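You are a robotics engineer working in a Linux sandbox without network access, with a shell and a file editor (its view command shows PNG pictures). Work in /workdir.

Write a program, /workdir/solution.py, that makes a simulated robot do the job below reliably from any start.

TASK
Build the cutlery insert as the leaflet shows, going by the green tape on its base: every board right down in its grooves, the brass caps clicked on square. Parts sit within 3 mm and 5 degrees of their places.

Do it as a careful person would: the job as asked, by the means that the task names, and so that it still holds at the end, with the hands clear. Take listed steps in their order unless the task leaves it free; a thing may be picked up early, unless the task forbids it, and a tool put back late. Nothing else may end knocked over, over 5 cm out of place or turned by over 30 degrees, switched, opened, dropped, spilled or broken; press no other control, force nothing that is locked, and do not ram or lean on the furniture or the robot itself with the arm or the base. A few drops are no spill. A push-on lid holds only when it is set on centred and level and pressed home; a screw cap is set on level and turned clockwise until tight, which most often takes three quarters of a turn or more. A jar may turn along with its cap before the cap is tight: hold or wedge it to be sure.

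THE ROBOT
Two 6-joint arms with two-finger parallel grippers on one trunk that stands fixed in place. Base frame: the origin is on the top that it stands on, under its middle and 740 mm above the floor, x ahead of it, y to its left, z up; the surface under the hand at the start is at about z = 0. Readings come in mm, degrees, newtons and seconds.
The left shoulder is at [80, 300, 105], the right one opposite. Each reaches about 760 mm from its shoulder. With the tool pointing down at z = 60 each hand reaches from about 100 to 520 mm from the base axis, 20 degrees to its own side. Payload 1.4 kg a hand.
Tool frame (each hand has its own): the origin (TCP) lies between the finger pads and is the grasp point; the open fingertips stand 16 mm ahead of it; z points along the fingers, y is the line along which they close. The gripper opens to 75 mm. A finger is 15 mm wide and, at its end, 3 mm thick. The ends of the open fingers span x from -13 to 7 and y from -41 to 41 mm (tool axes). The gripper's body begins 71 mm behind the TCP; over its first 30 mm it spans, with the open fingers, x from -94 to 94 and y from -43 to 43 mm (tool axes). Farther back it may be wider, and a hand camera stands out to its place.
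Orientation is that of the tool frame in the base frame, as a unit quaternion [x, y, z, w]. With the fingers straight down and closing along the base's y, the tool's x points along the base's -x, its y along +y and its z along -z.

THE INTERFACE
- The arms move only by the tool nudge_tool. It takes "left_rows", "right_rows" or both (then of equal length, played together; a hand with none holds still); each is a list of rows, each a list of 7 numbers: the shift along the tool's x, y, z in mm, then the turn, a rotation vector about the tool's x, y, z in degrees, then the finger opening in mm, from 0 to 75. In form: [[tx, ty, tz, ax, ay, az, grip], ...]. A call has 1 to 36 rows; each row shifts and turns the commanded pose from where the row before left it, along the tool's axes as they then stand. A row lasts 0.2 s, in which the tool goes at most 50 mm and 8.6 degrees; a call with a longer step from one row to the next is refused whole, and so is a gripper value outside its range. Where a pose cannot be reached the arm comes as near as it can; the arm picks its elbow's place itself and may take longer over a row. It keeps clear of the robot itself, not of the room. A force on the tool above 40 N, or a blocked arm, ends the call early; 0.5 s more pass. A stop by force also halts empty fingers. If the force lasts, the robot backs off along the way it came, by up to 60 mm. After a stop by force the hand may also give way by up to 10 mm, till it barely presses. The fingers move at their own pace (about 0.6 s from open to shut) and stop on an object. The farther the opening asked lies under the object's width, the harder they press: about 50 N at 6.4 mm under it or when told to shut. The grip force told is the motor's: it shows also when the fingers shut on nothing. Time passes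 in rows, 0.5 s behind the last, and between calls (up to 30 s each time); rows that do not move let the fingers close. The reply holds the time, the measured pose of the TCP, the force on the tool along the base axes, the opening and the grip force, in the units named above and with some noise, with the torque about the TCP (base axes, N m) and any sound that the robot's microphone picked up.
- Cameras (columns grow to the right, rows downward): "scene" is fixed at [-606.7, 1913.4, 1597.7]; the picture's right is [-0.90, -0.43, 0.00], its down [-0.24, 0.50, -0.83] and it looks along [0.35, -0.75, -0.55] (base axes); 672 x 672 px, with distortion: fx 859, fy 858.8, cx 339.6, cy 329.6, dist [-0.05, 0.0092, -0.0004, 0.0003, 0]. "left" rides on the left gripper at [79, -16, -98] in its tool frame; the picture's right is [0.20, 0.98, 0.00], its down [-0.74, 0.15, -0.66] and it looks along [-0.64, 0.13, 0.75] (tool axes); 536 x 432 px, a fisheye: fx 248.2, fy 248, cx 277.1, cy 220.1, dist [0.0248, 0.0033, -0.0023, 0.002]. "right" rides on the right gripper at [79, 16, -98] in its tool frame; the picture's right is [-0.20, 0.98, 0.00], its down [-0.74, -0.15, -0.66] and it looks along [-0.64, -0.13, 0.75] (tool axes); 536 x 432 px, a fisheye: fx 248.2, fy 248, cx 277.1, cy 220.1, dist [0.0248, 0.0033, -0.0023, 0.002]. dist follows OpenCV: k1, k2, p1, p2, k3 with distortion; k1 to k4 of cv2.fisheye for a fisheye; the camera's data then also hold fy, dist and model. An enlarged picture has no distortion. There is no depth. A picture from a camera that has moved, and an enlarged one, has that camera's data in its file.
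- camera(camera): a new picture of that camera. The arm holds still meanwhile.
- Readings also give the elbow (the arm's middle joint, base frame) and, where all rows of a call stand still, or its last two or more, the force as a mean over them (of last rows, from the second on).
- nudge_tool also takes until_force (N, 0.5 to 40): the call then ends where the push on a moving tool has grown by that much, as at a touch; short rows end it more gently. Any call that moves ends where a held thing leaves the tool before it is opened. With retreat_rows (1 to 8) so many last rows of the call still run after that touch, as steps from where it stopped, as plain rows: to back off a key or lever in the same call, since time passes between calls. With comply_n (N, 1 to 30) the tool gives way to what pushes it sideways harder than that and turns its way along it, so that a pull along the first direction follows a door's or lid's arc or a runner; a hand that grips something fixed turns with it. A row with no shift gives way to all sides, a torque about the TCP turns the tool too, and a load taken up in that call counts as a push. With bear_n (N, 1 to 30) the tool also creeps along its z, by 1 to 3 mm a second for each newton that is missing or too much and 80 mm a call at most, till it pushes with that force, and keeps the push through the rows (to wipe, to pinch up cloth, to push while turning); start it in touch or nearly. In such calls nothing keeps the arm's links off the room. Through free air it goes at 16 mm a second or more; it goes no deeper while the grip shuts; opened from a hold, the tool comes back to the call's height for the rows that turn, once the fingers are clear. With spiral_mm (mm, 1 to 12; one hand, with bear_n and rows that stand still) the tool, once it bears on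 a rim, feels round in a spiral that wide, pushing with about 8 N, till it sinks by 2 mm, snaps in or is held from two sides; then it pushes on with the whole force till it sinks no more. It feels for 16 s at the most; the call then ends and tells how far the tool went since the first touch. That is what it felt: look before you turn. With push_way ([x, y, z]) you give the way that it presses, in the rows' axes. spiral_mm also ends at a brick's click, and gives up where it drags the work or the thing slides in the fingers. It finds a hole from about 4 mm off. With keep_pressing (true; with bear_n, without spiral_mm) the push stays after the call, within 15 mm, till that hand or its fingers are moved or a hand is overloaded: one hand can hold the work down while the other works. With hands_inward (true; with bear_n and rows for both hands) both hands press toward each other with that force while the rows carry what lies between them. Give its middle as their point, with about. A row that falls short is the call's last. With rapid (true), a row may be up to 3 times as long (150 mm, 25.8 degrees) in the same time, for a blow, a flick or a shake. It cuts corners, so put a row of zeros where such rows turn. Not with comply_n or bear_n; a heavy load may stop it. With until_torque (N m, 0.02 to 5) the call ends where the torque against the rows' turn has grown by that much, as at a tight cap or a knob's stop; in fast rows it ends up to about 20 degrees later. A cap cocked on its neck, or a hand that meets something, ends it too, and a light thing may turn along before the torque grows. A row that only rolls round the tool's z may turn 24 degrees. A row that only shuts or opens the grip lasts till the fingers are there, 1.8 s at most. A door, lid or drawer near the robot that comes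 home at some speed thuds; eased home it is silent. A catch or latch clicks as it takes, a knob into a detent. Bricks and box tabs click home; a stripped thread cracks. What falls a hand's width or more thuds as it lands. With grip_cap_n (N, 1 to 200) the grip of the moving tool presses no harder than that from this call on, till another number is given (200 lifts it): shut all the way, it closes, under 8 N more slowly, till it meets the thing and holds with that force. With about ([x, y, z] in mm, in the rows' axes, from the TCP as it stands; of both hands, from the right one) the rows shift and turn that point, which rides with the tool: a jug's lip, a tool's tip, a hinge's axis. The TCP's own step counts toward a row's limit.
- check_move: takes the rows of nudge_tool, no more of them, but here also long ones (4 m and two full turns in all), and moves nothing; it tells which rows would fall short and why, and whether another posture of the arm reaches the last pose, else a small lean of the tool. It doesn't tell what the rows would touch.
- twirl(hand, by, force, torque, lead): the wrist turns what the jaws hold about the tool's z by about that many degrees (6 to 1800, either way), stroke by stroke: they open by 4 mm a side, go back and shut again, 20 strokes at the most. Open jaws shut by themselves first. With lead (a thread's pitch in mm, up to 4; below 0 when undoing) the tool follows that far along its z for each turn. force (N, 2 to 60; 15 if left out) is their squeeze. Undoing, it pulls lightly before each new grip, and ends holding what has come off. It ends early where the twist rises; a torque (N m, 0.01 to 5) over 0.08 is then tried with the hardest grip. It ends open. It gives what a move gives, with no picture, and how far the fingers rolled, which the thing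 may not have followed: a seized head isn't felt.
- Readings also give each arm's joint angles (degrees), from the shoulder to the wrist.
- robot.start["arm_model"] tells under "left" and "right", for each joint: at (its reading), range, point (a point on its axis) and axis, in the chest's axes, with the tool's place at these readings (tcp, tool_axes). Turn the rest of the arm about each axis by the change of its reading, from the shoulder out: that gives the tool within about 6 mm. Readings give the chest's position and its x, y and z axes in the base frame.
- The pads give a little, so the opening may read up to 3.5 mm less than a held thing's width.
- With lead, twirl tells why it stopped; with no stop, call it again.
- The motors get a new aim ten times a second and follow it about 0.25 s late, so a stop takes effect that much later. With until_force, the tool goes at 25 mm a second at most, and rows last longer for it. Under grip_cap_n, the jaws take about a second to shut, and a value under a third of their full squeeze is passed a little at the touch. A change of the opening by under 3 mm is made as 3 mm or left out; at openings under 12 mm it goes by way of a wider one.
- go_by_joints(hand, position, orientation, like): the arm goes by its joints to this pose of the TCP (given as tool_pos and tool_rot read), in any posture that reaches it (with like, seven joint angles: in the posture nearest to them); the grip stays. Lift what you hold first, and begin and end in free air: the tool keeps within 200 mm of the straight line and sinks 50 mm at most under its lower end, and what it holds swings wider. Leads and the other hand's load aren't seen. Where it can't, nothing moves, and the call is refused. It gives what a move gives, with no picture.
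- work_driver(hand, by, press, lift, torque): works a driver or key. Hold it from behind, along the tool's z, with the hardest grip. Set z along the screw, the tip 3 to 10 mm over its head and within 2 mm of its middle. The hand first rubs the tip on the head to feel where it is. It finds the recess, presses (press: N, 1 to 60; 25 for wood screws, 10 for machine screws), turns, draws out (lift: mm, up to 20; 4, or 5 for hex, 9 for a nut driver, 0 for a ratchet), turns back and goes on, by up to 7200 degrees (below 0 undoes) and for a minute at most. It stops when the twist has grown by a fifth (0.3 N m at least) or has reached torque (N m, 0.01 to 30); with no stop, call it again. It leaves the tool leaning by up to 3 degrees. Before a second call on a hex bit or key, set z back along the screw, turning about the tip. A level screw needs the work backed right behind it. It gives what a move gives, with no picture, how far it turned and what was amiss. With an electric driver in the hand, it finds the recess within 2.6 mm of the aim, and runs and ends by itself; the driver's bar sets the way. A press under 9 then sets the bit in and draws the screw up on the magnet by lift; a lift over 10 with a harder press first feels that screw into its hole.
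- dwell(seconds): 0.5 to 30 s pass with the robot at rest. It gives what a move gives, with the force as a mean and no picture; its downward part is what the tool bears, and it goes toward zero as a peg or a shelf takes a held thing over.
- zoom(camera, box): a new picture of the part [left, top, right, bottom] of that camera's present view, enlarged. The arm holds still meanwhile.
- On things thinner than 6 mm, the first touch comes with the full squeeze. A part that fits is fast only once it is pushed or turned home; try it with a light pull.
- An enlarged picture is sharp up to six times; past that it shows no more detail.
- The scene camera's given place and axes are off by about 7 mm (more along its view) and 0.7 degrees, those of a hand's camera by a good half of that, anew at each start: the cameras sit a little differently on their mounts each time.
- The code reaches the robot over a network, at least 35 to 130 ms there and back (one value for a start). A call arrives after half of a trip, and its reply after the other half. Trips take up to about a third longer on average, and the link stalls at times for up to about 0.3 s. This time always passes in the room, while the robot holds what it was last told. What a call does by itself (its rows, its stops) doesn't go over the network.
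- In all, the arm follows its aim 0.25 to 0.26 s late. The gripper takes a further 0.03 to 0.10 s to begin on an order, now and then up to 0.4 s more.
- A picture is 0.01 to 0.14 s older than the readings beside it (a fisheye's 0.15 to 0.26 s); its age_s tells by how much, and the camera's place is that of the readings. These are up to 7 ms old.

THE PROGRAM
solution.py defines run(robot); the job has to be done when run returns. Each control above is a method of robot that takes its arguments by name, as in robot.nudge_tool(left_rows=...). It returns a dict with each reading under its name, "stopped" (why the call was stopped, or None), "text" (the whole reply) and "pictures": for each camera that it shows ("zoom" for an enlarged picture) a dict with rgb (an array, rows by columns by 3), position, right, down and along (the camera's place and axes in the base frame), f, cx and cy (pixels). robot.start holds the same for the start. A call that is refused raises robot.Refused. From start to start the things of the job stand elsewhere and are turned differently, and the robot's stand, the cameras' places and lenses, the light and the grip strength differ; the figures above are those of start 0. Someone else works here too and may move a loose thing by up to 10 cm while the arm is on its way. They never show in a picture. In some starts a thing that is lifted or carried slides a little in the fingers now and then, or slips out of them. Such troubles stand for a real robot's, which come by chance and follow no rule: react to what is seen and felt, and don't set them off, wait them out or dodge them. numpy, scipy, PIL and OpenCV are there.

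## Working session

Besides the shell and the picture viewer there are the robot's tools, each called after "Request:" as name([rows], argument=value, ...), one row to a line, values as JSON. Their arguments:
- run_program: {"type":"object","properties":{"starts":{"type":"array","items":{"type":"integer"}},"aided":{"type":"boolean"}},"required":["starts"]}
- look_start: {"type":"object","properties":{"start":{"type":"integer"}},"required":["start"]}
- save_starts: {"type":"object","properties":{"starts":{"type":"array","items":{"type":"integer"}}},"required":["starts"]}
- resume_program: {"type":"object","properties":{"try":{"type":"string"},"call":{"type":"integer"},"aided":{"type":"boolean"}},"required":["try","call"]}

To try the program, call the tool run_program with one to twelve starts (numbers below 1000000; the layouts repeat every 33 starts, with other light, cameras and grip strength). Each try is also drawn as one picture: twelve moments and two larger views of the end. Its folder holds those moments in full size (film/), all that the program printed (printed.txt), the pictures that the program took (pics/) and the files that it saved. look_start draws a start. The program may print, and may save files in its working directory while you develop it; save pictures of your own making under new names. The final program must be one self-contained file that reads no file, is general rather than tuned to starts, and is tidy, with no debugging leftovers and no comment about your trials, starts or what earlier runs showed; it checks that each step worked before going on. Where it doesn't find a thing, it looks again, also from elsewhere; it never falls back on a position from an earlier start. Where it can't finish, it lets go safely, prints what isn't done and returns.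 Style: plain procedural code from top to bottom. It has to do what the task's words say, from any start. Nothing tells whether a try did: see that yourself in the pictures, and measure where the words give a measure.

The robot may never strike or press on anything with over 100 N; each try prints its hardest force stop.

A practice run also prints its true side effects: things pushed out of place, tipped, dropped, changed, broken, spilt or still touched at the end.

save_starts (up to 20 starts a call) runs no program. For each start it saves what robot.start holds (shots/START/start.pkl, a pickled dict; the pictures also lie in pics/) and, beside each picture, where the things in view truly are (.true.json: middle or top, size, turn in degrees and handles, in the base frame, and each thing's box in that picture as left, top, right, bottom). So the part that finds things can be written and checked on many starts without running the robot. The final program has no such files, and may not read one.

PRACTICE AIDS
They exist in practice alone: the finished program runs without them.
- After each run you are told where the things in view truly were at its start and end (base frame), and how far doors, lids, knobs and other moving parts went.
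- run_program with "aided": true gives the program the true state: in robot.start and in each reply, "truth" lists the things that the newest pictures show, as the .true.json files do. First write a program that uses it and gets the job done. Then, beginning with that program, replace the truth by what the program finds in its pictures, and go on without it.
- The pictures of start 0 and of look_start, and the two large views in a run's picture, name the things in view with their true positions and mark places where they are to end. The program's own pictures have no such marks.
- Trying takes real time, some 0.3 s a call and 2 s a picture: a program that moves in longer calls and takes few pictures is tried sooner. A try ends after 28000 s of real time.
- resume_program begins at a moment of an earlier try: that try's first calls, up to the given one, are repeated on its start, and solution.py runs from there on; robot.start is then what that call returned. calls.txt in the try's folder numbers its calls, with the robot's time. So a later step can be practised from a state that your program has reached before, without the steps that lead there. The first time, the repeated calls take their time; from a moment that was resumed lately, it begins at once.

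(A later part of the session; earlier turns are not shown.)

```bash
cd /workdir && cat src/10_head.py src/20_parts.py
```

```text
"""Builds the cutlery insert: four walls, three dividers, seven slats and four brass caps.

The hand cameras find every part. Edge models of the parts are fitted to enlarged pictures, which
calibrates the arms against the base, guides each grasp and lines a held part up with its grooves.
Lengths are in mm, angles in degrees; poses are 4 x 4 matrices in the robot's base frame.
"""
import itertools
from types import SimpleNamespace

import cv2
import numpy as np
from numpy.linalg import inv, norm
from scipy import ndimage
from scipy.optimize import linear_sum_assignment
from scipy.spatial.transform import Rotation

W = SimpleNamespace()   # what is known of the robot and the bench during a run


class Trouble(Exception):
    """A step did not work as planned."""


# ---------------------------------------------------------------- poses

def turn(x=0.0, y=0.0, z=0.0):
    """Pose that turns by a rotation vector."""
    T = np.eye(4)
    T[:3, :3] = cv2.Rodrigues(np.radians([x, y, z]))[0]
    return T


def shift(x=0.0, y=0.0, z=0.0):
    T = np.eye(4)
    T[:3, 3] = x, y, z
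    return T


def twist(v):
    """Pose from three shifts and a rotation vector."""
    return shift(*v[:3]) @ turn(*v[3:])


def untwist(T):
    return np.r_[T[:3, 3], np.degrees(Rotation.from_matrix(T[:3, :3]).as_rotvec())]


def apply(T, points):
    return np.asarray(points, float) @ T[:3, :3].T + T[:3, 3]


def heading(T):
    return np.degrees(np.arctan2(T[1, 0], T[0, 0]))


def upright(x, y, z, yaw):
    return shift(x, y, z) @ turn(z=yaw)


def between(A, B, share):
    T = A @ turn(*untwist(inv(A) @ B)[3:] * share)
    T[:3, 3] += (B - A)[:3, 3] * share
    return T


def pointing(x, y, z, yaw, pitch=0.0, roll=0.0):
    """Tool pose, fingers down, camera looking along yaw; pitch leans the fingers that way too."""
    return upright(x, y, z, yaw) @ turn(y=180 - pitch) @ turn(x=roll)


# ---------------------------------------------------------------- the arms

SIDE = {"left": 1, "right": -1}
LINKS = np.array([264.0, 252.3, 74.0])
ELBOW_BEND = 13.76
WRIST = np.array([-44.0, 0.0, -166.3])      # wrist centre in the tool frame
JOINT_LOW = np.array([-148.0, -88.0, 24.0, -88.0, 2.0, -118.0])
JOINT_HIGH = np.array([173.0, 118.0, 175.0, 88.0, 178.0, 118.0])


def forward(hand, q):
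    side = SIDE[hand]
    slopes = np.radians([q[1], q[1] + q[2] - ELBOW_BEND, q[1] + q[2] + q[3]])
    return (shift(*W.shoulder[hand]) @ turn(z=-side * q[0])
            @ shift(20 + np.sin(slopes) @ LINKS, 0, np.cos(slopes) @ LINKS) @ turn(y=np.degrees(slopes[2]))
            @ turn(x=side * (90 - q[4])) @ turn(z=-side * q[5]) @ shift(*-WRIST))


def inverse(hand, T):
    """Joint angles for a tool pose; a pose out of reach gives an elbow angle below its range."""
    side = SIDE[hand]
    wrist = apply(T, WRIST) - W.shoulder[hand]
    swing = np.degrees(np.arctan2(wrist[1], wrist[0]))
    R = turn(z=-swing)[:3, :3] @ T[:3, :3]
    slope = np.arctan2(R[0, 2], R[2, 2]) % (2 * np.pi)
    out = np.hypot(wrist[0], wrist[1]) - 20 - LINKS[2] * np.sin(slope)
    up = wrist[2] - LINKS[2] * np.cos(slope)
    cosine = (out ** 2 + up ** 2 - LINKS[0] ** 2 - LINKS[1] ** 2) / (2 * LINKS[0] * LINKS[1])
    bend = np.arccos(np.clip(cosine, -1, 1))
    upper = np.arctan2(out, up) - np.arctan2(LINKS[1] * np.sin(bend), LINKS[0] + LINKS[1] * np.cos(bend))
    upper, elbow = np.degrees(upper), np.degrees(bend) + ELBOW_BEND
    return np.array([-side * swing, upper, elbow, np.degrees(slope) - upper - elbow,
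                     90 + side * np.degrees(np.arcsin(np.clip(R[1, 2], -1, 1))),
                     -side * np.degrees(np.arctan2(R[1, 0], R[1, 1]))])


def other_hand(hand):
    return "left" if hand == "right" else "right"


def joints(hand):
    return np.delete(W.reading[hand + "_joint angles"], 2)


def read_pose(hand):
    T = shift(*W.reading[hand + "_tool_pos"])
    T[:3, :3] = Rotation.from_quat(W.reading[hand + "_tool_rot"]).as_matrix()
    return T


def arm_errors(hand, state=None):
    """The calibrated joint offsets of an arm and the shift of its camera."""
    errors = (W.state if state is None else state)[3:].reshape(2, 12)[int(hand == "right")]
    return errors[:6], twist(errors[6:])


def true_camera(hand, q, given, state=None):
    offsets, slip = arm_errors(hand, state)
    return forward(hand, q + offsets) @ inv(forward(hand, q)) @ given @ slip


def tool(hand):
    """Where the fingers truly are."""
    return true_camera(hand, joints(hand), read_pose(hand) @ W.mount[hand]) @ inv(W.camera[hand])


def tool_at(hand, q):
    """Where the fingers truly are at these joint readings."""
    offsets, slip = arm_errors(hand)
    return forward(hand, q + offsets) @ W.mount[hand] @ slip @ inv(W.camera[hand])


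def joints_for(hand, T):
    """The joint readings at which the fingers are truly at T."""
    offsets, slip = arm_errors(hand)
    return inverse(hand, T @ W.camera[hand] @ inv(W.mount[hand] @ slip)) - offsets


def leeway(hand, T):
    """Degrees left to the nearest joint limit."""
    q = joints_for(hand, T)
    return min((q - JOINT_LOW).min(), (JOINT_HIGH - q).min())


# ---------------------------------------------------------------- the parts, as sets of boxes

MAT, FELT, OAK, WALNUT, BEECH, BRASS, TAPE, PAPER = range(8)
COLOURS = np.log([[108, 138, 130], [155, 165, 192], [222, 175, 112], [135, 88, 70], [235, 215, 182],
                  [175, 142, 40], [55, 170, 85], [250, 250, 250]])
FEATURES = np.array([[1 / 6, 1 / 6, 1 / 6], [1, -1, 0], [0, -1, 1]])    # brightness, red and blue of a log colour
SHEEN = np.array([0.85, -0.35, 0.35]) @ FEATURES    # how brass may gleam, and wood seen at a grazing angle
FLOOR = 8.0                 # top of the base plate
POST_X, POST_Y, POST_TOP = 128.0, 188.0, FLOOR + 50
ROW, COLUMN = 60.0, 94.0    # pitch of the grooves
SIZE = {"long wall": (363, 12, 50), "short wall": (243, 12, 50), "divider": (251, 12, 46),
        "slat": (89, 6, 46), "cap": (28, 28, 12)}
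ALIKE = {"long wall": (0,), "short wall": (0,), "divider": (0, 180), "slat": (0, 180), "cap": (0, 90, 180, 270)}
UNLIKE = {"long wall": (0, 180), "short wall": (0, 180), "divider": (0,), "slat": (0,), "cap": (0, 22, 45, 68)}
MISTAKEN = {"long wall": (0, COLUMN, -COLUMN), "short wall": (0, ROW, -ROW), "divider": (0, ROW, -ROW), "slat": (0,), "cap": (0,)}
VARIANTS = {kind: [upright(x, 0, 0, yaw) for x in MISTAKEN[kind] for yaw in UNLIKE[kind]] for kind in SIZE}
LEAFLET_WIDTH, LEAFLET_DEPTH, LEAFLET_LEAN = 425, 200, 30
MATERIAL = {"long wall": OAK, "short wall": OAK, "divider": WALNUT, "slat": BEECH, "cap": BRASS}


def box(xs, ys, zs, material, sharp=True):
    return [min(xs), min(ys), min(zs), max(xs), max(ys), max(zs), material, sharp]


def base_boxes():
    """The base, its long sides along y and its tape towards -x and +y."""
    boxes = [box((-140, 140), (-200, 200), (0, FLOOR), OAK), box((-122, 122), (-182, 182), (6, FLOOR + 0.2), FELT),
             box((-97, -73), (116, 166), (6, FLOOR + 0.3), TAPE)]
    for sx, sy in itertools.product((1, -1), repeat=2):
        for xs, ys in (((3.5, 12), (-12, 12)), ((-12, 12), (3.5, 12)), ((-6, 12), (-6, 12)), ((-12, -3.5), (-12, -3.5))):
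            boxes.append(box(sx * np.add(POST_X, xs), sy * np.add(POST_Y, ys), (FLOOR, POST_TOP), OAK))
        boxes.append(box(sx * np.add(POST_X, (-5, 5)), sy * np.add(POST_Y, (-5, 5)), (FLOOR, POST_TOP + 8), BEECH, False))
    return boxes


def part_boxes(kind):
    """A part with its origin in the middle of its top, x along it; a wall has its grooves towards +y."""
    length, _, height = SIZE[kind]
    material = MATERIAL[kind]
    if kind == "cap":
        return [box((-14, 14), (-14, 14), (-12, -1.5), BRASS), box((-12.5, 12.5), (-12.5, 12.5), (-12, 0), BRASS)]
    if kind == "slat":
        return [box((-44.5, 44.5), (-3, 3), (-40, 0), BEECH)] + [
            box((k / 4 - 44.5, 44.5 - k / 4), (k / 4 - 3, 3 - k / 4), (-40 - k, -39 - k), BEECH, False) for k in range(1, 7)]
    pitch = COLUMN if kind == "long wall" else ROW
    shoulder = length / 2 - (4 if kind == "divider" else 6)
    cuts = [-shoulder] + [k * pitch + d for k in (-1, 0, 1) for d in (-3.5, 3.5)] + [shoulder]
    web = (-2 if kind == "divider" else -6, 2)
    boxes = [box(cuts[i:i + 2], web if i % 2 else (-6, 6), (-height, 0), material) for i in range(7)]
    return boxes + [box((s * shoulder, s * length / 2), (-3, 3), (6 - height, 0), material) for s in (1, -1)]


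def points_along(start, end):
    """Points on an edge: place, direction and the length each stands for."""
    way = np.subtract(end, start)
    length = norm(way)
    count = int(length / (0.9 if length < 7 else 1.4 if length < 13 else 2.5 if length < 51 else 5)) * (length > 2.6)
    return [[*start + way * (k + 0.5) / count, *way / length, length / count] for k in range(count)]


def taper_points():
    """Points on the edges of a slat's tapered foot."""
    signs = np.array([(1, 1, 1), (-1, 1, 1), (-1, -1, 1), (1, -1, 1)])
    foot = signs * (43, 1.5, -46)
    return sum(map(points_along, [*foot, *foot], [*signs * (44.5, 3, -40), *np.roll(foot, 1, 0)]), [])


def edge_points(boxes):
    """Points on the sharp edges of the boxes."""
    rows = {}
    for b in boxes[boxes[:, 7] > 0]:
        for axis, i, j in itertools.product(range(3), (0, 1), (0, 1)):
            for row in points_along(*(b[:3] + np.roll([end, i, j], axis) * (b[3:6] - b[:3]) for end in (0, 1))):
                rows[tuple(np.round(row[:3], 1))] = row
    rows = np.array(list(rows.values()))
    filled = 0
    for a, b in itertools.product((0.1, -0.1), repeat=2):
        probe = (rows[:, :3] + a * np.roll(rows[:, 3:6], 1, 1) + b * np.roll(rows[:, 3:6], 2, 1))[:, None]
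        filled = filled + ((probe > boxes[:, :3]) & (probe < boxes[:, 3:6])).all(2).any(1)
    return rows[filled % 2 == 1]


def in_groove(kind, points):
    """Which of these points on a part's surface lie in the shade of a groove."""
    x, y, z = np.abs(points).T
    if kind == "base":
        x, y = x - POST_X, y - POST_Y
        return (z > FLOOR + 1) & (z < POST_TOP - 0.1) & (np.maximum(x, y) < 3.6) & (np.maximum(x, y) > -3.6) & (np.minimum(x, y) > -11.9)
    if kind in ("slat", "cap", "leaflet"):
        return np.zeros(len(points), bool)
    pitch = COLUMN if kind == "long wall" else ROW
    return (np.minimum(x, np.abs(x - pitch)) < 3.6) & (y < 5.9) & (z > 0.1)


BOXES = {kind: np.array(part_boxes(kind), float) for kind in SIZE}
BOXES["base"] = np.array(base_boxes(), float)
BOXES["leaflet"] = np.array([box((0, 2), (-LEAFLET_WIDTH / 2, LEAFLET_WIDTH / 2), (0, 308), PAPER)], float)
EDGES = {kind: edge_points(boxes) for kind, boxes in BOXES.items()}
EDGES["slat"] = np.vstack([EDGES["slat"][EDGES["slat"][:, 2] > -40], taper_points()])
BOUNDS = {kind: np.r_[boxes[:, :3].min(0), boxes[:, 3:6].max(0)] for kind, boxes in BOXES.items()}


def corners(kind):
    return np.array(list(itertools.product(*BOUNDS[kind].reshape(2, 3).T)))


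def overturned(kind, R):
    """The pose of a part, in its own frame, after this turn about its middle."""
    return shift(z=-SIZE[kind][2] / 2) @ R @ shift(z=SIZE[kind][2] / 2)


def base_pose(state=None):
    x, y, yaw = (W.state if state is None else state)[:3]
    return upright(x, y, 0, yaw)


def new_part(kind, T):
    return SimpleNamespace(kind=kind, pose=inv(base_pose()) @ T, slot=None, parked=False, tries=0)


def frame_of(part):
    """A part's pose is kept relative to the hand that holds it, or else to the base."""
    holders = [hand for hand in SIDE if W.held[hand] is part]
    return tool(holders[0]) if holders else base_pose()


def pose_of(part):
    return frame_of(part) @ part.pose


def scenery(parts):
    return [(part.kind, pose_of(part)) for part in parts]
```

```bash
cd /workdir && cat src/30_vision.py src/35_space.py
```

```text
# ---------------------------------------------------------------- pictures and edge fitting

FINGER = np.array([(5, 0, 17), (5, 3, 17), (-6, 0, 17), (-6, 3, 17), (5, 25, -44), (5, 25, -58), (5, 0, -58),
                   (-75, 0, -58), (-75, 25, -58)], float)
PALM = np.array([*itertools.product((-80, 3), (-62, 62), (-57, -100)), (-16, 30, -150), (-16, -30, -150)], float)
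CUBE = np.array(list(itertools.product((-1, 1), repeat=3)))
BALL = np.vstack([CUBE * 0.6, np.eye(3), -np.eye(3)])
POLE = CUBE * (45, 45, 450) + (0, 0, 450)
WIDE = (0.0, -0.2, 1.0)     # a window of a hand camera: middle and half width, as tangents


def given_camera(picture):
    T = shift(*picture["position"])
    T[:3, :3] = Rotation.from_matrix(np.c_[picture["right"], picture["down"], picture["along"]]).as_matrix()
    return T


def project(view, points):
    local = (points - view.pose[:3, 3]) @ view.pose[:3, :3]
    return local[..., :2] / np.maximum(local[..., 2:], 1e-3) * view.f + view.centre


def rays(view, pixels):
    return np.c_[(pixels - view.centre) / view.f, np.ones(len(pixels))] @ view.pose[:3, :3].T


def outline_in(view, points):
    """The convex outline in a picture of those points that lie ahead of its camera."""
    ahead = points[apply(inv(view.pose), points)[:, 2] > 5]
    return cv2.convexHull(np.clip(project(view, ahead) if len(ahead) else [[-9, -9]], -2e4, 2e4).astype(np.int32))


def fisheye_pixel(hand, x, y):
    lens = W.lens[hand]
    angle = np.arctan(np.hypot(x, y)) + 1e-9
    return np.array([lens["cx"], lens["cy"]]) + (lens["f"] * angle * (1 + lens["dist"][0] * angle ** 2)
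                                                 / np.tan(angle) * np.array([x, y]))


def enlarge(camera, frame):
    picture = W.robot.zoom(camera=camera, box=np.round(frame).astype(int).tolist())["pictures"]["zoom"]
    return SimpleNamespace(hand=camera, rgb=picture["rgb"], f=picture["f"], given=given_camera(picture),
                           centre=np.array([picture["cx"], picture["cy"]]))


def covered(view, hulls):
    """The pixels that the hulls of these sets of points cover."""
    mask = np.zeros(view.rgb.shape[:2], np.uint8)
    for points in hulls:
        cv2.fillConvexPoly(mask, outline_in(view, points), 1)
    return mask > 0


def grip_hulls(hand):
    """Sets of points, in the tool frame, whose hulls cover the fingers and the palm."""
    finger = FINGER + [0, W.reading[hand + "_opening"] / 2, 0]
    return [finger, finger * [1, -1, 1], PALM]


def shoot(hand, window):
    """An enlarged picture from a hand's camera, with its calibrated pose and a mask of the robot."""
    x, y, half = window
    pixels = np.array([[fisheye_pixel(hand, x + i, y + j) for i in (-half, half)] for j in (-half, half)])
    limit = np.array(W.lens[hand]["rgb"].shape[1::-1])
    low = np.clip([pixels[:, 0, 0].mean(), pixels[0, :, 1].mean()], 0, limit - 20)
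    view = enlarge(hand, np.r_[low, np.clip([pixels[:, 1, 0].mean(), pixels[1, :, 1].mean()], low + 20, limit)])
    view.joints, view.pose = joints(hand), W.camera[hand]
    view.gripper = covered(view, grip_hulls(hand))
    view.pose = true_camera(hand, view.joints, view.given)
    hulls = arm_hulls(other_hand(hand)) + arm_hulls(hand)[:2] + [POLE]
    hidden = view.gripper | covered(view, [points for points in hulls if apply(inv(view.pose), points)[:, 2].min() > 5])
    view.free = cv2.distanceTransform(np.uint8(~hidden), cv2.DIST_L2, 3) > 3 + view.f / 90
    return view


def window_on(hand, points, margin):
    """The window that shows these points from where the hand is."""
    local = apply(inv(tool(hand) @ W.camera[hand]), points)
    tangents = np.clip(local[:, :2] / np.maximum(local[:, 2:], 10), (-1.4, -1.2), (1.4, 0.7))
    low, high = tangents.min(0), tangents.max(0)
    return (*(low + high) / 2, (high - low).max() / 2 + margin / max(local[:, 2].mean(), 60))


def box_hits(origin, inverses, boxes):
    """Depths at which rays meet boxes (boxes by rays), and enter their three slabs. Takes 1 / direction, as 3 by n."""
    a, b = ((ends - origin).T[:, :, None] * inverses[:, None] for ends in (boxes[:, :3], boxes[:, 3:6]))
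    entries = np.minimum(a, b)
    entry = entries.max(0)
    return np.where((entry <= np.maximum(a, b).min(0)) & (entry > 0), entry, np.inf), entries


def cast(view, pixels, scene):
    """Depth and expected log colour of what these pixels show, and whether it may gleam."""
    eye, directions = view.pose[:3, 3], rays(view, pixels).T
    depth = np.full(len(pixels), np.inf)
    colour = np.tile(COLOURS[MAT], (len(pixels), 1))
    glossy = np.zeros(len(pixels), bool)
    for kind, T in scene:
        origin, local = (eye - T[:3, 3]) @ T[:3, :3], T[:3, :3].T @ directions + 1e-12
        near = np.flatnonzero(box_hits(origin, 1 / local, BOUNDS[kind][None])[0][0] < depth)
        if len(near):
            hits, entries = box_hits(origin, 1 / local.take(near, 1), BOXES[kind])
            first, each = hits.argmin(0), np.arange(len(near))
            front = hits[first, each] < depth[near]
            near, first, each = near[front], first[front], each[front]
            depth[near], face = hits[first, each], entries[:, first, each].argmax(0)
            shade = 0.35 * (1 - np.abs(T[2, face])) + 0.5 * in_groove(kind, origin + (depth[near] * local[:, near]).T)
            colour[near] = COLOURS[BOXES[kind][first, 6].astype(int)] - (kind != "cap") * shade[:, None]
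            glossy[near] = (np.abs(local[face, near]) < 0.2 * norm(local[:, near], axis=0)) | (kind == "cap")
    return depth, colour, glossy


def in_view(view, pixels, border=5):
    size = len(view.rgb)
    cells = np.clip(pixels, 0, size - 1).astype(int)
    return ((pixels > border) & (pixels < size - 1 - border)).all(-1) & view.free[cells[..., 1], cells[..., 0]]


def visible_edges(view, things, others):
    """The things' edge points that should show: place, direction, pixel, normal, colour step and weight."""
    scene = things + others
    points = np.vstack([apply(T, EDGES[kind][:, :3]) for kind, T in things])
    steps = np.vstack([EDGES[kind][:, 3:6] * EDGES[kind][:, 6:] @ T[:3, :3].T for kind, T in things])
    pixels = project(view, points)
    keep = np.flatnonzero(in_view(view, pixels))
    keep = keep[cast(view, pixels[keep], scene)[0] > (points[keep] - view.pose[:3, 3]) @ view.pose[:3, 2] - 0.3]
    points, steps, pixels = points[keep], steps[keep], pixels[keep]
    along = project(view, points + steps) - pixels
    length = norm(along, axis=1) + 1e-6
    normals = along[:, ::-1] * [-1, 1] / length[:, None]
    _, colours, glossy = cast(view, np.vstack([pixels + 1.5 * normals, pixels - 1.5 * normals]), scene)
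    change = np.subtract(*np.split(colours, 2)) @ FEATURES.T
    glossy = np.subtract(*np.split(1.0 * glossy, 2))
    contrast = norm(change, axis=1)
    keep = contrast > 0.1
    return SimpleNamespace(points=points[keep], steps=steps[keep], pixels=pixels[keep], normals=normals[keep],
                           channels=(change[keep] / contrast[keep, None]) @ FEATURES, contrast=contrast[keep], glossy=glossy[keep],
                           weights=np.minimum(length[keep] / 4, 1))


def edge_profiles(view, edges, reach, blur):
    """How much the picture changes in the expected way, from -reach to reach pixels across each edge point."""
    image = cv2.GaussianBlur(view.rgb.astype(np.float32), (0, 0), blur) + 8
    across = np.arange(-reach - 1, reach + 2)[:, None] * edges.normals[:, None]
    colours = 0
    for step in (-1.5, 0, 1.5):
        grid = (edges.pixels + step * edges.normals[:, ::-1] * [1, -1])[:, None] + across
        colours = colours + cv2.remap(image, grid.astype(np.float32), None, cv2.INTER_LINEAR, borderMode=cv2.BORDER_REPLICATE)
    level = ndimage.uniform_filter1d(colours, 9, axis=1, mode="nearest")[:, 1:-1]
    change = (colours[:, 2:] - colours[:, :-2]) / level * (0.3 + blur)
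    return np.maximum(np.einsum("nkc,nc->nk", change, edges.channels), change @ SHEEN * edges.glossy[:, None])


def edge_offsets(view, edges, spans):
    """Distance in pixels from each edge point to the best edge within its span, and that edge's strength (0 to 1)."""
    reach = int(spans.max())
    profiles = edge_profiles(view, edges, reach + 1, 0.73 + np.median(spans) / 30)
    before, middle, after = profiles[:, :-2], profiles[:, 1:-1], profiles[:, 2:]
    offsets = np.arange(-reach, reach + 1)
    out = np.abs(offsets) / spans[:, None]
    peaks = middle * ((middle >= before) & (middle >= after) & (out <= 1))
    at = np.arange(len(peaks)), (peaks * (1 - 0.5 * out)).argmax(1)
    fine = 0.5 * (before[at] - after[at]) / np.minimum(before[at] - 2 * middle[at] + after[at], -1e-6)
    return offsets[at[1]] + np.clip(fine, -1, 1), np.clip(peaks[at] / (0.03 + 0.15 * edges.contrast), 0, 1)


def edge_slopes(view, edges, frame):
    """Pixels that each edge point moves along its normal for a twist of the things about the frame."""
    local = (edges.points - view.pose[:3, 3]) @ view.pose[:3, :3]
    slope = np.c_[edges.normals, -(edges.normals * local[:, :2]).sum(1) / local[:, 2]] * view.f / local[:, 2:]
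    slope = slope @ view.pose[:3, :3].T @ frame[:3, :3]
    return np.c_[slope, np.radians(np.cross(apply(inv(frame), edges.points), slope))]


def fit(views, things, others, frame, doubt, scale=3.0):
    """Moves the things as one, with the frame, until their edges lie on those in the pictures.

    doubt is the covariance of the frame's pose; the search begins that many deviations wide and narrows.
    Gives the frame's pose, its covariance, and the share and the amount of the edges that were found."""
    prior = inv(doubt)
    found = nothing = SimpleNamespace(pose=frame, cov=doubt, share=0.0, count=0.0)
    for scale in scale * 0.6 ** np.arange(12):
        moved = [(kind, found.pose @ inv(frame) @ T) for kind, T in things]
        rows = []
        for view in views:
            edges = visible_edges(view, moved, others)
            if len(edges.points) > 3:
                slopes = edge_slopes(view, edges, found.pose)
                spans = np.clip(scale * np.sqrt(((slopes @ doubt) * slopes).sum(1)), 3, 45)
                rows.append(np.c_[slopes, np.transpose(edge_offsets(view, edges, spans)), edges.weights, spans])
        if not rows:
            return nothing
        rows = np.vstack(rows)
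        slopes, (offsets, strength, weights, spans) = rows[:, :6], rows[:, 6:].T
        away, step = untwist(inv(frame) @ found.pose), np.zeros(6)
        for width in (1.0, 0.6, 0.4, 0.3, 0.2, 0.2):
            misfit = (offsets - slopes @ step) / np.maximum(width * spans, 1.0)
            trust = weights * strength ** 2 / (1 + misfit ** 2) ** 2 / (spans / 2) ** 2
            information = slopes.T @ (slopes * trust[:, None]) + prior
            step = np.linalg.solve(information, slopes.T @ (trust * offsets) - prior @ away)
        agree = (np.abs(offsets - slopes @ step) < np.maximum(1.5, 0.6 * norm(slopes[:, :3], axis=1))) & (strength > 0.4)
        found = SimpleNamespace(pose=found.pose @ twist(step), cov=inv(information),
                                share=weights @ agree / weights.sum(), count=weights @ agree)
        if np.percentile(spans, 80) < 4.5 and scale < 1:
            break
    return found


def edge_evidence(view, edges, pixels, blur):
    """From 0 to 1: how well the picture shows each edge at these pixels (trials by edge points by 2)."""
    image = cv2.GaussianBlur(view.rgb.astype(np.float32), (0, 0), blur) + 8
    ahead, behind = (cv2.remap(image, (pixels + step * edges.normals).astype(np.float32), None, cv2.INTER_LINEAR,
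                               borderMode=cv2.BORDER_REPLICATE) for step in (blur, -blur))
    change = np.einsum("knc,nc->kn", np.log(ahead / behind), edges.channels)
    change = np.where(edges.glossy, np.maximum(change, np.log(ahead / behind) @ SHEEN * edges.glossy), change)
    return np.clip(change / (0.05 + 0.25 * edges.contrast), -0.5, 1) * in_view(view, pixels)


def slide(views, kind, T, others, reach):
    """Slides a board along itself to where its grooves and ends are seen. Gives the pose and how well they show."""
    shifts = np.arange(-reach, reach + 0.1, 0.4)
    score, total = np.zeros(len(shifts)), 1e-6
    for view in views:
        edges = visible_edges(view, [(kind, T)], others)
        across = np.abs(edges.steps @ T[:3, 0]) < 0.1
        if across.any():
            moved = project(view, edges.points + shifts[:, None, None] * T[:3, 0])
            speed = np.abs(((project(view, edges.points + T[:3, 0]) - edges.pixels) * edges.normals).sum(1))
            weights = across * edges.weights * np.minimum(speed, 2) ** 2
            score += edge_evidence(view, edges, moved, 1.5) @ weights
            total += weights.sum()
    best = np.argmax(ndimage.gaussian_filter1d(score, 1) / total - 0.1 * np.abs(shifts) / reach)
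    return T @ shift(shifts[best]), score[best] / max(total, 8)


def doubt_of(spread):
    return np.diag(np.square(spread, dtype=float))


def carried_doubt(spread, source, frame):
    """Covariance, about the frame, of a pose error with this spread about the source."""
    T = inv(frame) @ source
    carry = np.kron(np.eye(2), T[:3, :3])
    carry[:3, 3:] = np.radians(np.cross(T[:3, 3], T[:3, :3].T).T)
    return carry @ doubt_of(spread) @ carry.T


# ---------------------------------------------------------------- room to move

def gripper_balls(opening):
    """Balls (place and radius) that cover a gripper, in its tool frame."""
    balls = [(87, y, -107, 22) for y in (-17, 17)] + [(45, 0, -125, 12), (-44, 0, -125, 38), (-44, 0, -170, 42)]
    balls += [(x, y, -76, 20) for x in (-62, -36, -10) for y in (-44, -15, 15, 44)]
    for z, side in itertools.product((16, 8, 0, -10, -24, -40, -56), (1, -1)):
        up = 16 - z
        for x, y in itertools.product(np.linspace(-6 - 0.93 * up, 5, 2 + up // 14), (0, min(3 + 0.33 * up, 25))):
            balls.append((x, side * (opening / 2 + y), z, 0))
    return np.array(balls, float)


def part_balls(kind, T):
    """Points along the edges of a part."""
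    low, high = BOUNDS[kind].reshape(2, 3)
    xs = np.linspace(low[0], high[0], int((high[0] - low[0]) / 14) + 2)
    points = apply(T, list(itertools.product(xs, (low[1], high[1]), (low[2], high[2]))))
    return np.c_[points, np.zeros(len(points))]


def arm_balls(hand, q):
    """Balls along the upper arm and the forearm."""
    slopes = np.radians([q[1], q[1] + q[2] - ELBOW_BEND, q[1] + q[2] + q[3]])
    knots = np.cumsum([(20, 0, 0), *(LINKS[:, None] * np.c_[np.sin(slopes), np.zeros(3), np.cos(slopes)])], axis=0)
    points = np.vstack([np.linspace(knots[i], knots[i + 1], n) for i, n in enumerate((5, 5, 2))])
    return np.c_[apply(shift(*W.shoulder[hand]) @ turn(z=-SIDE[hand] * q[0]), points), np.full(len(points), 48)]


def arm_hulls(hand):
    """Sets of points whose hulls cover an arm: its foot, its links, its gripper and its camera."""
    knots = [W.shoulder[hand] * (1, 1, 0.4), *arm_balls(hand, joints(hand))[[0, 4, 9, 11], :3], apply(tool(hand), (-44, 0, -115))]
    links = [np.vstack([a + size * BALL, b + size * BALL]) for a, b, size in zip(knots, knots[1:], (60, 52, 55, 48, 40))]
    camera = np.vstack([CUBE * 20 + W.mount[hand][:3, 3] + (8, 0, -9), CUBE * 10 + (-10, 0, -140)])
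    return links + [apply(tool(hand), points) for points in (*grip_hulls(hand), camera)]


def solid(T, bounds):
    """An obstacle: the way into its own frame, and its half sizes."""
    low, high = np.reshape(bounds, (2, 3))
    return inv(T @ shift(*(low + high) / 2)), (high - low) / 2


def gripper_solids(T, opening):
    """Obstacles that cover a gripper at T."""
    bounds = [(-82, -64, -100, 5, 64, -57), (-85, -42, -215, 0, 42, -100), (0, -40, -140, 110, 40, -85)]
    for (low, high), side in itertools.product(itertools.pairwise((-58, -34, -16, -4, 4, 10, 16)), (1, -1)):
        up = 16 - low
        bounds.append(box((-6 - 0.93 * up, 5), side * (opening / 2 + np.array([0, min(3 + 0.33 * up, 25)])), (low, high), 0)[:6])
    return [solid(T, each) for each in bounds]


def arm_solids(hand, q):
    return [solid(shift(*ball[:3]), np.repeat([-45, 45], 3)) for ball in arm_balls(hand, q)]


def stacked(solids):
    return np.array([way for way, _ in solids]), np.array([half for _, half in solids])


def obstacles(hand, but=(), arms=True):
    """Everything that this hand must not meet, with or without the other arm."""
    base = base_pose()
    other = other_hand(hand)
    solids = [solid(np.eye(4), (-900, -2000, -200, 1500, 2000, 0)), solid(np.eye(4), (-45, -45, 0, 45, 45, 900))]
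    solids += [solid(shift(*W.shoulder[h]), (-55, -55, -110, 55, 55, 30)) for h in SIDE]
    if arms:
        solids += arm_solids(other, joints(other)) + gripper_solids(tool(other), W.reading[other + "_opening"])
    if W.base_known:
        solids.append(solid(base, (-140, -200, 0, 140, 200, FLOOR)))
        for x, y in itertools.product((POST_X, -POST_X), (POST_Y, -POST_Y)):
            solids += [solid(base @ shift(x, y), (-12, -12, 0, 12, 12, POST_TOP)),
                       solid(base @ shift(x, y), (-4, -4, 0, 4, 4, POST_TOP + 8))]
    solids += [solid(pose_of(part), BOUNDS[part.kind]) for part in W.parts
               if part is not W.held[hand] and not any(part is spared for spared in but)]
    return stacked(solids + W.fixtures)


def gap(balls, solids):
    """Least distance of the balls from the obstacles; below 0 where they meet."""
    ways, halves = solids
    beyond = np.abs(balls[:, :3] @ ways[:, :3, :3].transpose(0, 2, 1) + ways[:, None, :3, 3]) - halves[:, None]
    return (norm(np.maximum(beyond, 0), axis=2) + np.minimum(beyond.max(2), 0) - balls[:, 3]).min()


def placed(balls, T):
    return np.c_[apply(T, balls[:, :3]), balls[:, 3]]
```

```bash
cd /workdir && cat src/40_motion.py src/50_calibrate.py
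```

```text
# ---------------------------------------------------------------- moving

REST = np.array([-80.0, -10, 85, 80, 90, 0])
FRICTION = np.array([0.17, 0.22, 0.15, 0.25, 0.38, 0.3])     # degrees by which the joints trail their command
DITHER = np.outer((2.2, -1.8, 1.4, -1, 0.6, -0.3, 0), FRICTION * (1, 1, -1.5, 1, 1, 1))


def move(hand, aims, opening=None):
    """Plays commanded poses, one a row, and then some rows at rest."""
    W.opening[hand] = W.opening[hand] if opening is None else float(opening)
    rows = []
    for aim in aims:
        step = untwist(inv(W.aim[hand]) @ aim)
        count = int(max(norm(step[:3]) / 45, norm(step[3:]) / 8)) + 1
        poses = [between(W.aim[hand], aim, k / count) for k in range(count + 1)]
        rows += [untwist(inv(A) @ B).tolist() + [W.opening[hand]] for A, B in zip(poses, poses[1:])]
        W.aim[hand] = aim
    rows += [[0.0] * 6 + [W.opening[hand]]] * (2 if aims else 4)
    for first in range(0, len(rows), 36):
        W.reading = W.robot.nudge_tool(**{hand + "_rows": rows[first:first + 36]})
        W.heard += W.reading["text"].partition("heard:")[2]
        if W.reading["stopped"] or "out of reach" in W.reading["text"]:
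            LOG("STOP", W.reading["stopped"], [line for line in W.reading["text"].split("\n") if "reach" in line], joints(hand), tool(hand)[:3, 3], W.reading["text"].partition("heard:")[2], W.reading[hand + "_opening"])
            W.aim[hand], W.lag[hand] = read_pose(hand), np.zeros(6)
            raise Trouble("the %s hand was stopped: %s" % (hand, W.reading["stopped"] or "out of reach"))


def command(hand, q):
    """The commanded pose at which the joints come to rest at q."""
    return forward(hand, np.clip(q + W.lag[hand], JOINT_LOW + [1, 1, -6, 0.4, 1, 0.4], JOINT_HIGH - 0.4))


def aim_for(hand, T):
    return command(hand, joints_for(hand, T))


def note_lag(hand):
    """In free air, after a dither: learns how far the joints sag from their command."""
    W.lag[hand] = 0.4 * W.lag[hand] + 0.6 * np.clip(inverse(hand, W.aim[hand]) - inverse(hand, read_pose(hand)), -2, 2)


def through(hand, poses):
    """Commanded poses that take the hand through these poses, each a little ahead for the joints' friction."""
    aims, last, lead = [], joints(hand), np.zeros(6)
    for T in poses:
        q = joints_for(hand, T)
        lead = np.clip(lead + 2 * (q - last), -FRICTION, FRICTION)
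        aims.append(command(hand, q + lead))
        last = q
    return aims


def line(A, B, step):
    """Poses along the straight way from A to B."""
    way = untwist(inv(A) @ B)
    count = int(max(norm(way[:3]) / step, norm(way[3:]) / 4)) + 1
    return [between(A, B, k / count) for k in range(1, count + 1)]


def straight(hand, T, step):
    return through(hand, line(tool(hand), T, step))


def dither(hand, T):
    """Commanded poses that sway ever less about T, so that the joints' friction leaves the hand right there."""
    q = joints_for(hand, T)
    return [command(hand, q + sway) for sway in DITHER]


def settle(hand, T):
    move(hand, straight(hand, T, 15) + dither(hand, T))
    note_lag(hand)


def joint_line(knots):
    """Joint angles along the knots, in steps of one row, slower at both ends."""
    lengths = np.r_[0, np.cumsum([max(np.abs(b - a) / (3.5, 3.5, 4, 6, 6, 7)) + 1e-6 for a, b in zip(knots, knots[1:])])]
    shares = np.linspace(0, 1, int(1.25 * lengths[-1]) + 3)
    shares = shares - 0.08 * np.sin(2 * np.pi * shares)
    return np.array([np.interp(shares * lengths[-1], lengths, angles) for angles in np.transpose(knots)]).T


def route(hand, T):
    """Joint angles of a free way to T: the direct one, or a raised one."""
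    start, end = joints(hand), np.clip(joints_for(hand, T), JOINT_LOW, JOINT_HIGH)
    solids = obstacles(hand)
    balls = gripper_balls(W.opening[hand])
    if W.held[hand]:
        balls = np.vstack([balls, part_balls(W.held[hand].kind, W.held[hand].pose)])

    def room(q):
        return gap(np.vstack([placed(balls, tool_at(hand, q)), arm_balls(hand, q)[2:]]), solids)

    def raised(q, by):
        return np.clip(q - [0, by, 0, 0, 0, 0], JOINT_LOW, JOINT_HIGH)

    def spare(path):
        """The least room beyond what is wanted; less is wanted near an end that is tight itself."""
        places = np.array([tool_at(hand, q)[:3, 3] for q in path])
        wanted = np.minimum(*(free - 4 + 0.25 * norm(places - places[i], axis=1) for i, free in ends))
        return (np.array([room(q) for q in path]) - np.minimum(wanted, 25)).min()

    ends = (0, room(start)), (-1, room(end))
    ways = [[raised(start, by), raised(end, by)] for by in (0, 4, 8, 13, 20)]
    for upper, elbow in ((0, 90), (-20, 110), (15, 65), (-30, 90)):
        folded = [np.array([q[0], upper, elbow, 70, 90, q[5]]) for q in (start, end)]
        ways += [[raised(start, 8), via, raised(end, 8)] for via in (np.mean(folded, 0), *folded)]
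        ways.append([raised(start, 8), *folded, raised(end, 8)])
    tried = []
    for way in ways:
        path = joint_line([start, *way, end])
        tried.append((spare(path), path))
        if tried[-1][0] >= 0:
            break
    least, path = max(tried, key=lambda each: each[0])
    LOG("route", hand, len(tried), least, len(path), start, end) if len(tried) > 4 else None
    if least < -15:
        raise Trouble("no free way for the %s hand" % hand)
    return path[1:]


def travel(hand, T, opening=None, exact=False):
    """Goes through free air to T, or as near as the joints allow."""
    aims = [command(hand, q) for q in route(hand, T)] + (dither(hand, T) if exact else [])
    move(hand, aims, opening)
    if exact:
        note_lag(hand)


def rest_pose(hand):
    return tool_at(hand, REST)


def use(hand):
    """Makes room for this hand by sending the other one to its rest."""
    other = other_hand(hand)
    if np.abs(joints(other) - REST).max() > 5:
        travel(other, rest_pose(other))


def anchor(hand, T):
    """Goes to a pose by the joints, which makes the commanded pose known."""
    aim = aim_for(hand, T)
    W.reading = W.robot.go_by_joints(hand=hand, position=aim[:3, 3].tolist(),
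                                     orientation=Rotation.from_matrix(aim[:3, :3]).as_quat().tolist())
    W.aim[hand] = aim


def setup(robot):
    W.robot, W.reading, W.lens = robot, robot.start, robot.start["pictures"]
    W.heard, W.lost_at, W.watch, W.seen = "", None, None, None
    W.state, W.chance = np.zeros(27), np.random.default_rng(0)
    W.doubt = np.diag(np.square([40, 40, 5] + 2 * [1, 1, 1, 2.5, 2.5, 2.5, 4, 4, 4, 0.5, 0.5, 0.5]))
    W.base_known, W.parts, W.fixtures, W.leaflet, W.tint = False, [], [], [], {}
    W.shoulder, W.mount, W.camera, W.aim, W.lag, W.opening, W.held = {}, {}, {}, {}, {}, {}, {}
    for hand in SIDE:
        model = robot.start["arm_model"][hand]
        W.shoulder[hand] = np.add(robot.start["chest position"], [*model["point"][0][:2], model["point"][1][2]])
        W.mount[hand] = inv(read_pose(hand)) @ given_camera(robot.start["pictures"][hand])
        W.camera[hand], W.aim[hand] = W.mount[hand], read_pose(hand)
        W.lag[hand], W.opening[hand], W.held[hand] = np.zeros(6), 75.0, None


# ---------------------------------------------------------------- calibration

ARM_NOISE = (1.0, 1.0, 1.0, 0.3, 0.3, 0.3)      # what the calibration cannot explain of a camera's pose


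def fit_base(views, T, doubt):
    """Fits the base, with what is built into it, near the pose T; from other starts too while the fit is poor."""
    built = [("base", np.eye(4))] + [(part.kind, part.pose) for part in W.parts if part.slot and part.kind != "cap"]
    loose = scenery(part for part in W.parts if not part.slot or part.kind == "cap")
    fits = []
    for away in W.chance.multivariate_normal(np.zeros(6), doubt, 6) * np.array([[0], [0], [1], [1], [2], [2]]):
        start = T @ twist(away)
        fits.append(fit(views, [(kind, start @ pose) for kind, pose in built], loose, start, doubt, 7 if len(fits) == 1 else 4))
        if fits[-1].share > (0.86, 0.8, 0.76, 0.73, 0.7, 0)[len(fits) - 1] - 0.1 * (views[0].hand == "scene"):
            break
    found = max(fits, key=lambda found: found.share * found.count ** 0.3)
    LOG("base", views[0].hand, found, untwist(inv(T) @ found.pose), [round(f.share, 2) for f in fits], views=views, scene=[(k, found.pose @ pose) for k, pose in built], others=loose)
    return found


def see_base(views):
    """Fits the base to pictures from one place of a hand, and refines the calibration.

    Gives the pose at which the base appears from this place of the hand, or None."""
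    view = views[0]

    def seen_with(state):
        return inv(true_camera(view.hand, view.joints, view.given, state)) @ base_pose(state)

    expected = inv(seen_with(W.state))
    slopes = np.array([10 * untwist(expected @ seen_with(W.state + step / 10)) for step in np.eye(len(W.state))]).T
    doubt = slopes @ W.doubt @ slopes.T + carried_doubt(ARM_NOISE, view.pose, base_pose())
    start, rough = base_pose(), np.trace(doubt[:3, :3]) > 12 ** 2
    for size in (1, 0.4, 0.15) if rough else ():
        trials = [start @ twist(v) for v in size * W.chance.multivariate_normal(np.zeros(6), doubt, 600)]
        start = trials[np.argmax(felt_match(view, trials))]
    found = fit_base(views, start, doubt * (36 / np.trace(doubt[:3, :3]) if rough else 1))
    if found.share < 0.6 or found.count < 60:
        return None
    seen = inv(view.pose) @ found.pose
    gain = W.doubt @ slopes.T @ inv(doubt)
    W.state = W.state + gain @ untwist(inv(base_pose()) @ found.pose)
    W.doubt = W.doubt - gain @ (doubt - found.cov) @ gain.T + np.diag(W.doubt.diagonal()) * 2e-4
    return refresh(views)[0].pose @ seen


def overview(base):
    """The scene camera's picture of the base, placed so that it shows the base at this pose; none if it shows badly."""
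    lens = W.lens["scene"]
    camera = given_camera(lens)
    whole = SimpleNamespace(pose=camera, f=lens["f"], centre=np.array([lens["cx"], lens["cy"]]))
    pixels = project(whole, apply(base, CUBE * (150, 210, 60) + (0, 0, 60)))
    view = enlarge("scene", np.clip([*pixels.min(0), *pixels.max(0)], 0, len(lens["rgb"])))
    if W.watch is None:
        view.pose = camera
        doubt = carried_doubt((7, 7, 12, 0.7, 0.7, 0.7), camera, base) + doubt_of((8, 8, 3, 1, 1, 1.5))
    else:
        view.pose, doubt = base @ W.watch, doubt_of((0.7, 0.7, 0.3, 0.1, 0.1, 0.2))
    view.free = ~covered(view, [points for hand in SIDE for points in arm_hulls(hand)])
    found = fit_base([view], base, doubt)
    if found.share < 0.6 or found.count < 100:
        return []
    W.watch = inv(found.pose) @ view.pose
    view.pose = base @ W.watch
    return [view]


def fingertip_ray(view, tip):
    """Direction, in the camera's frame, of the very end of the dark grey finger that should be at tip."""
    view.pose = W.camera[view.hand]
    light, red, _ = tints(view)
    light, red, size = cv2.GaussianBlur(light, (0, 0), 1), cv2.GaussianBlur(red, (0, 0), 2.5), len(light)
    behind = np.percentile(light[size // 6:size // 2, size // 3:-size // 3], 35)
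    labels, _ = ndimage.label(ndimage.binary_opening((light < behind - 0.27) & (np.abs(red - 0.02) < 0.12), iterations=3))
    outward = project(view, tip) - project(view, tip + [0, np.sign(tip[1]), -5])
    outward /= norm(outward)
    ends = []
    for label in np.unique(labels[-size // 4])[1:]:
        pixels = np.argwhere(labels == label)[:, ::-1]
        far = pixels @ outward
        ends.append(pixels[far > far.max() - 0.005 * view.f].mean(0) + 0.002 * view.f * outward)
    end = min(ends, key=lambda end: norm(end - project(view, tip)), default=view.centre)
    LOG("tip", end, views=[view], mark=end)
    return np.r_[(end - view.centre) / view.f, 1]


def camera_by_fingers(hand):
    """Where the camera sits relative to the fingers, from their tips at two openings; None if they show badly."""
    tips, directions = [], []
    for opening in (75, 16):
        move(hand, [], opening)
        for side in (1, -1):
            tip = np.array([4.5, side * (W.reading[hand + "_opening"] / 2 + 1.25), 16])
            local = apply(inv(W.camera[hand]), tip)
            direction = fingertip_ray(shoot(hand, (*local[:2] / local[2], 0.2)), tip)
            tips.append(tip)
            directions.append(W.mount[hand][:3, :3] @ direction / norm(direction))
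    across = np.array([np.eye(3) - np.outer(d, d) for d in directions])
    place = np.linalg.solve(across.sum(0), np.einsum("nij,nj->i", across, tips))
    misfit = np.abs(np.einsum("nij,nj->ni", across, tips - place)).max()
    LOG("fingers", hand, place - W.mount[hand][:3, 3], misfit)
    return place if misfit < 1.2 and norm(place - W.mount[hand][:3, 3]) < 16 else None


def calibrate_fingers(hand):
    """Looks at the fingertips against plain ground until two places of the hand agree on them."""
    solids, plain, options = obstacles(hand, arms=False), W.bare | footprint("base", base_pose(), 0), []
    for q in VIEWPOINTS:
        T = tool_at(hand, q)
        eye = (T @ W.camera[hand])[:3, 3]
        ways = apply(T, list(itertools.product((-12, 5, 22), range(-54, 55, 6), (16,)))) - eye
        clutter = 1 - under(eye - ways * eye[2] / np.minimum(ways[:, 2:], -1), plain).mean()
        if clutter < 0.3 and gap(placed(gripper_balls(75), T), solids) > 40:
            options.append((1000 * clutter + norm(q - joints(hand)), q))
    places = []
    for _, q in sorted(options, key=lambda option: option[0])[:8]:
        travel(hand, tool_at(hand, q), 75)
        place = camera_by_fingers(hand)
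        if place is not None:
            close = [other for other in places if norm(other - place) < 1.5]
            places.append(place)
            if close:
                places = close + [place]
                break
    if not places:
        raise Trouble("the %s fingertips are not to be seen" % hand)
    W.camera[hand] = shift(*np.median(places, axis=0) - W.mount[hand][:3, 3]) @ W.mount[hand]
```

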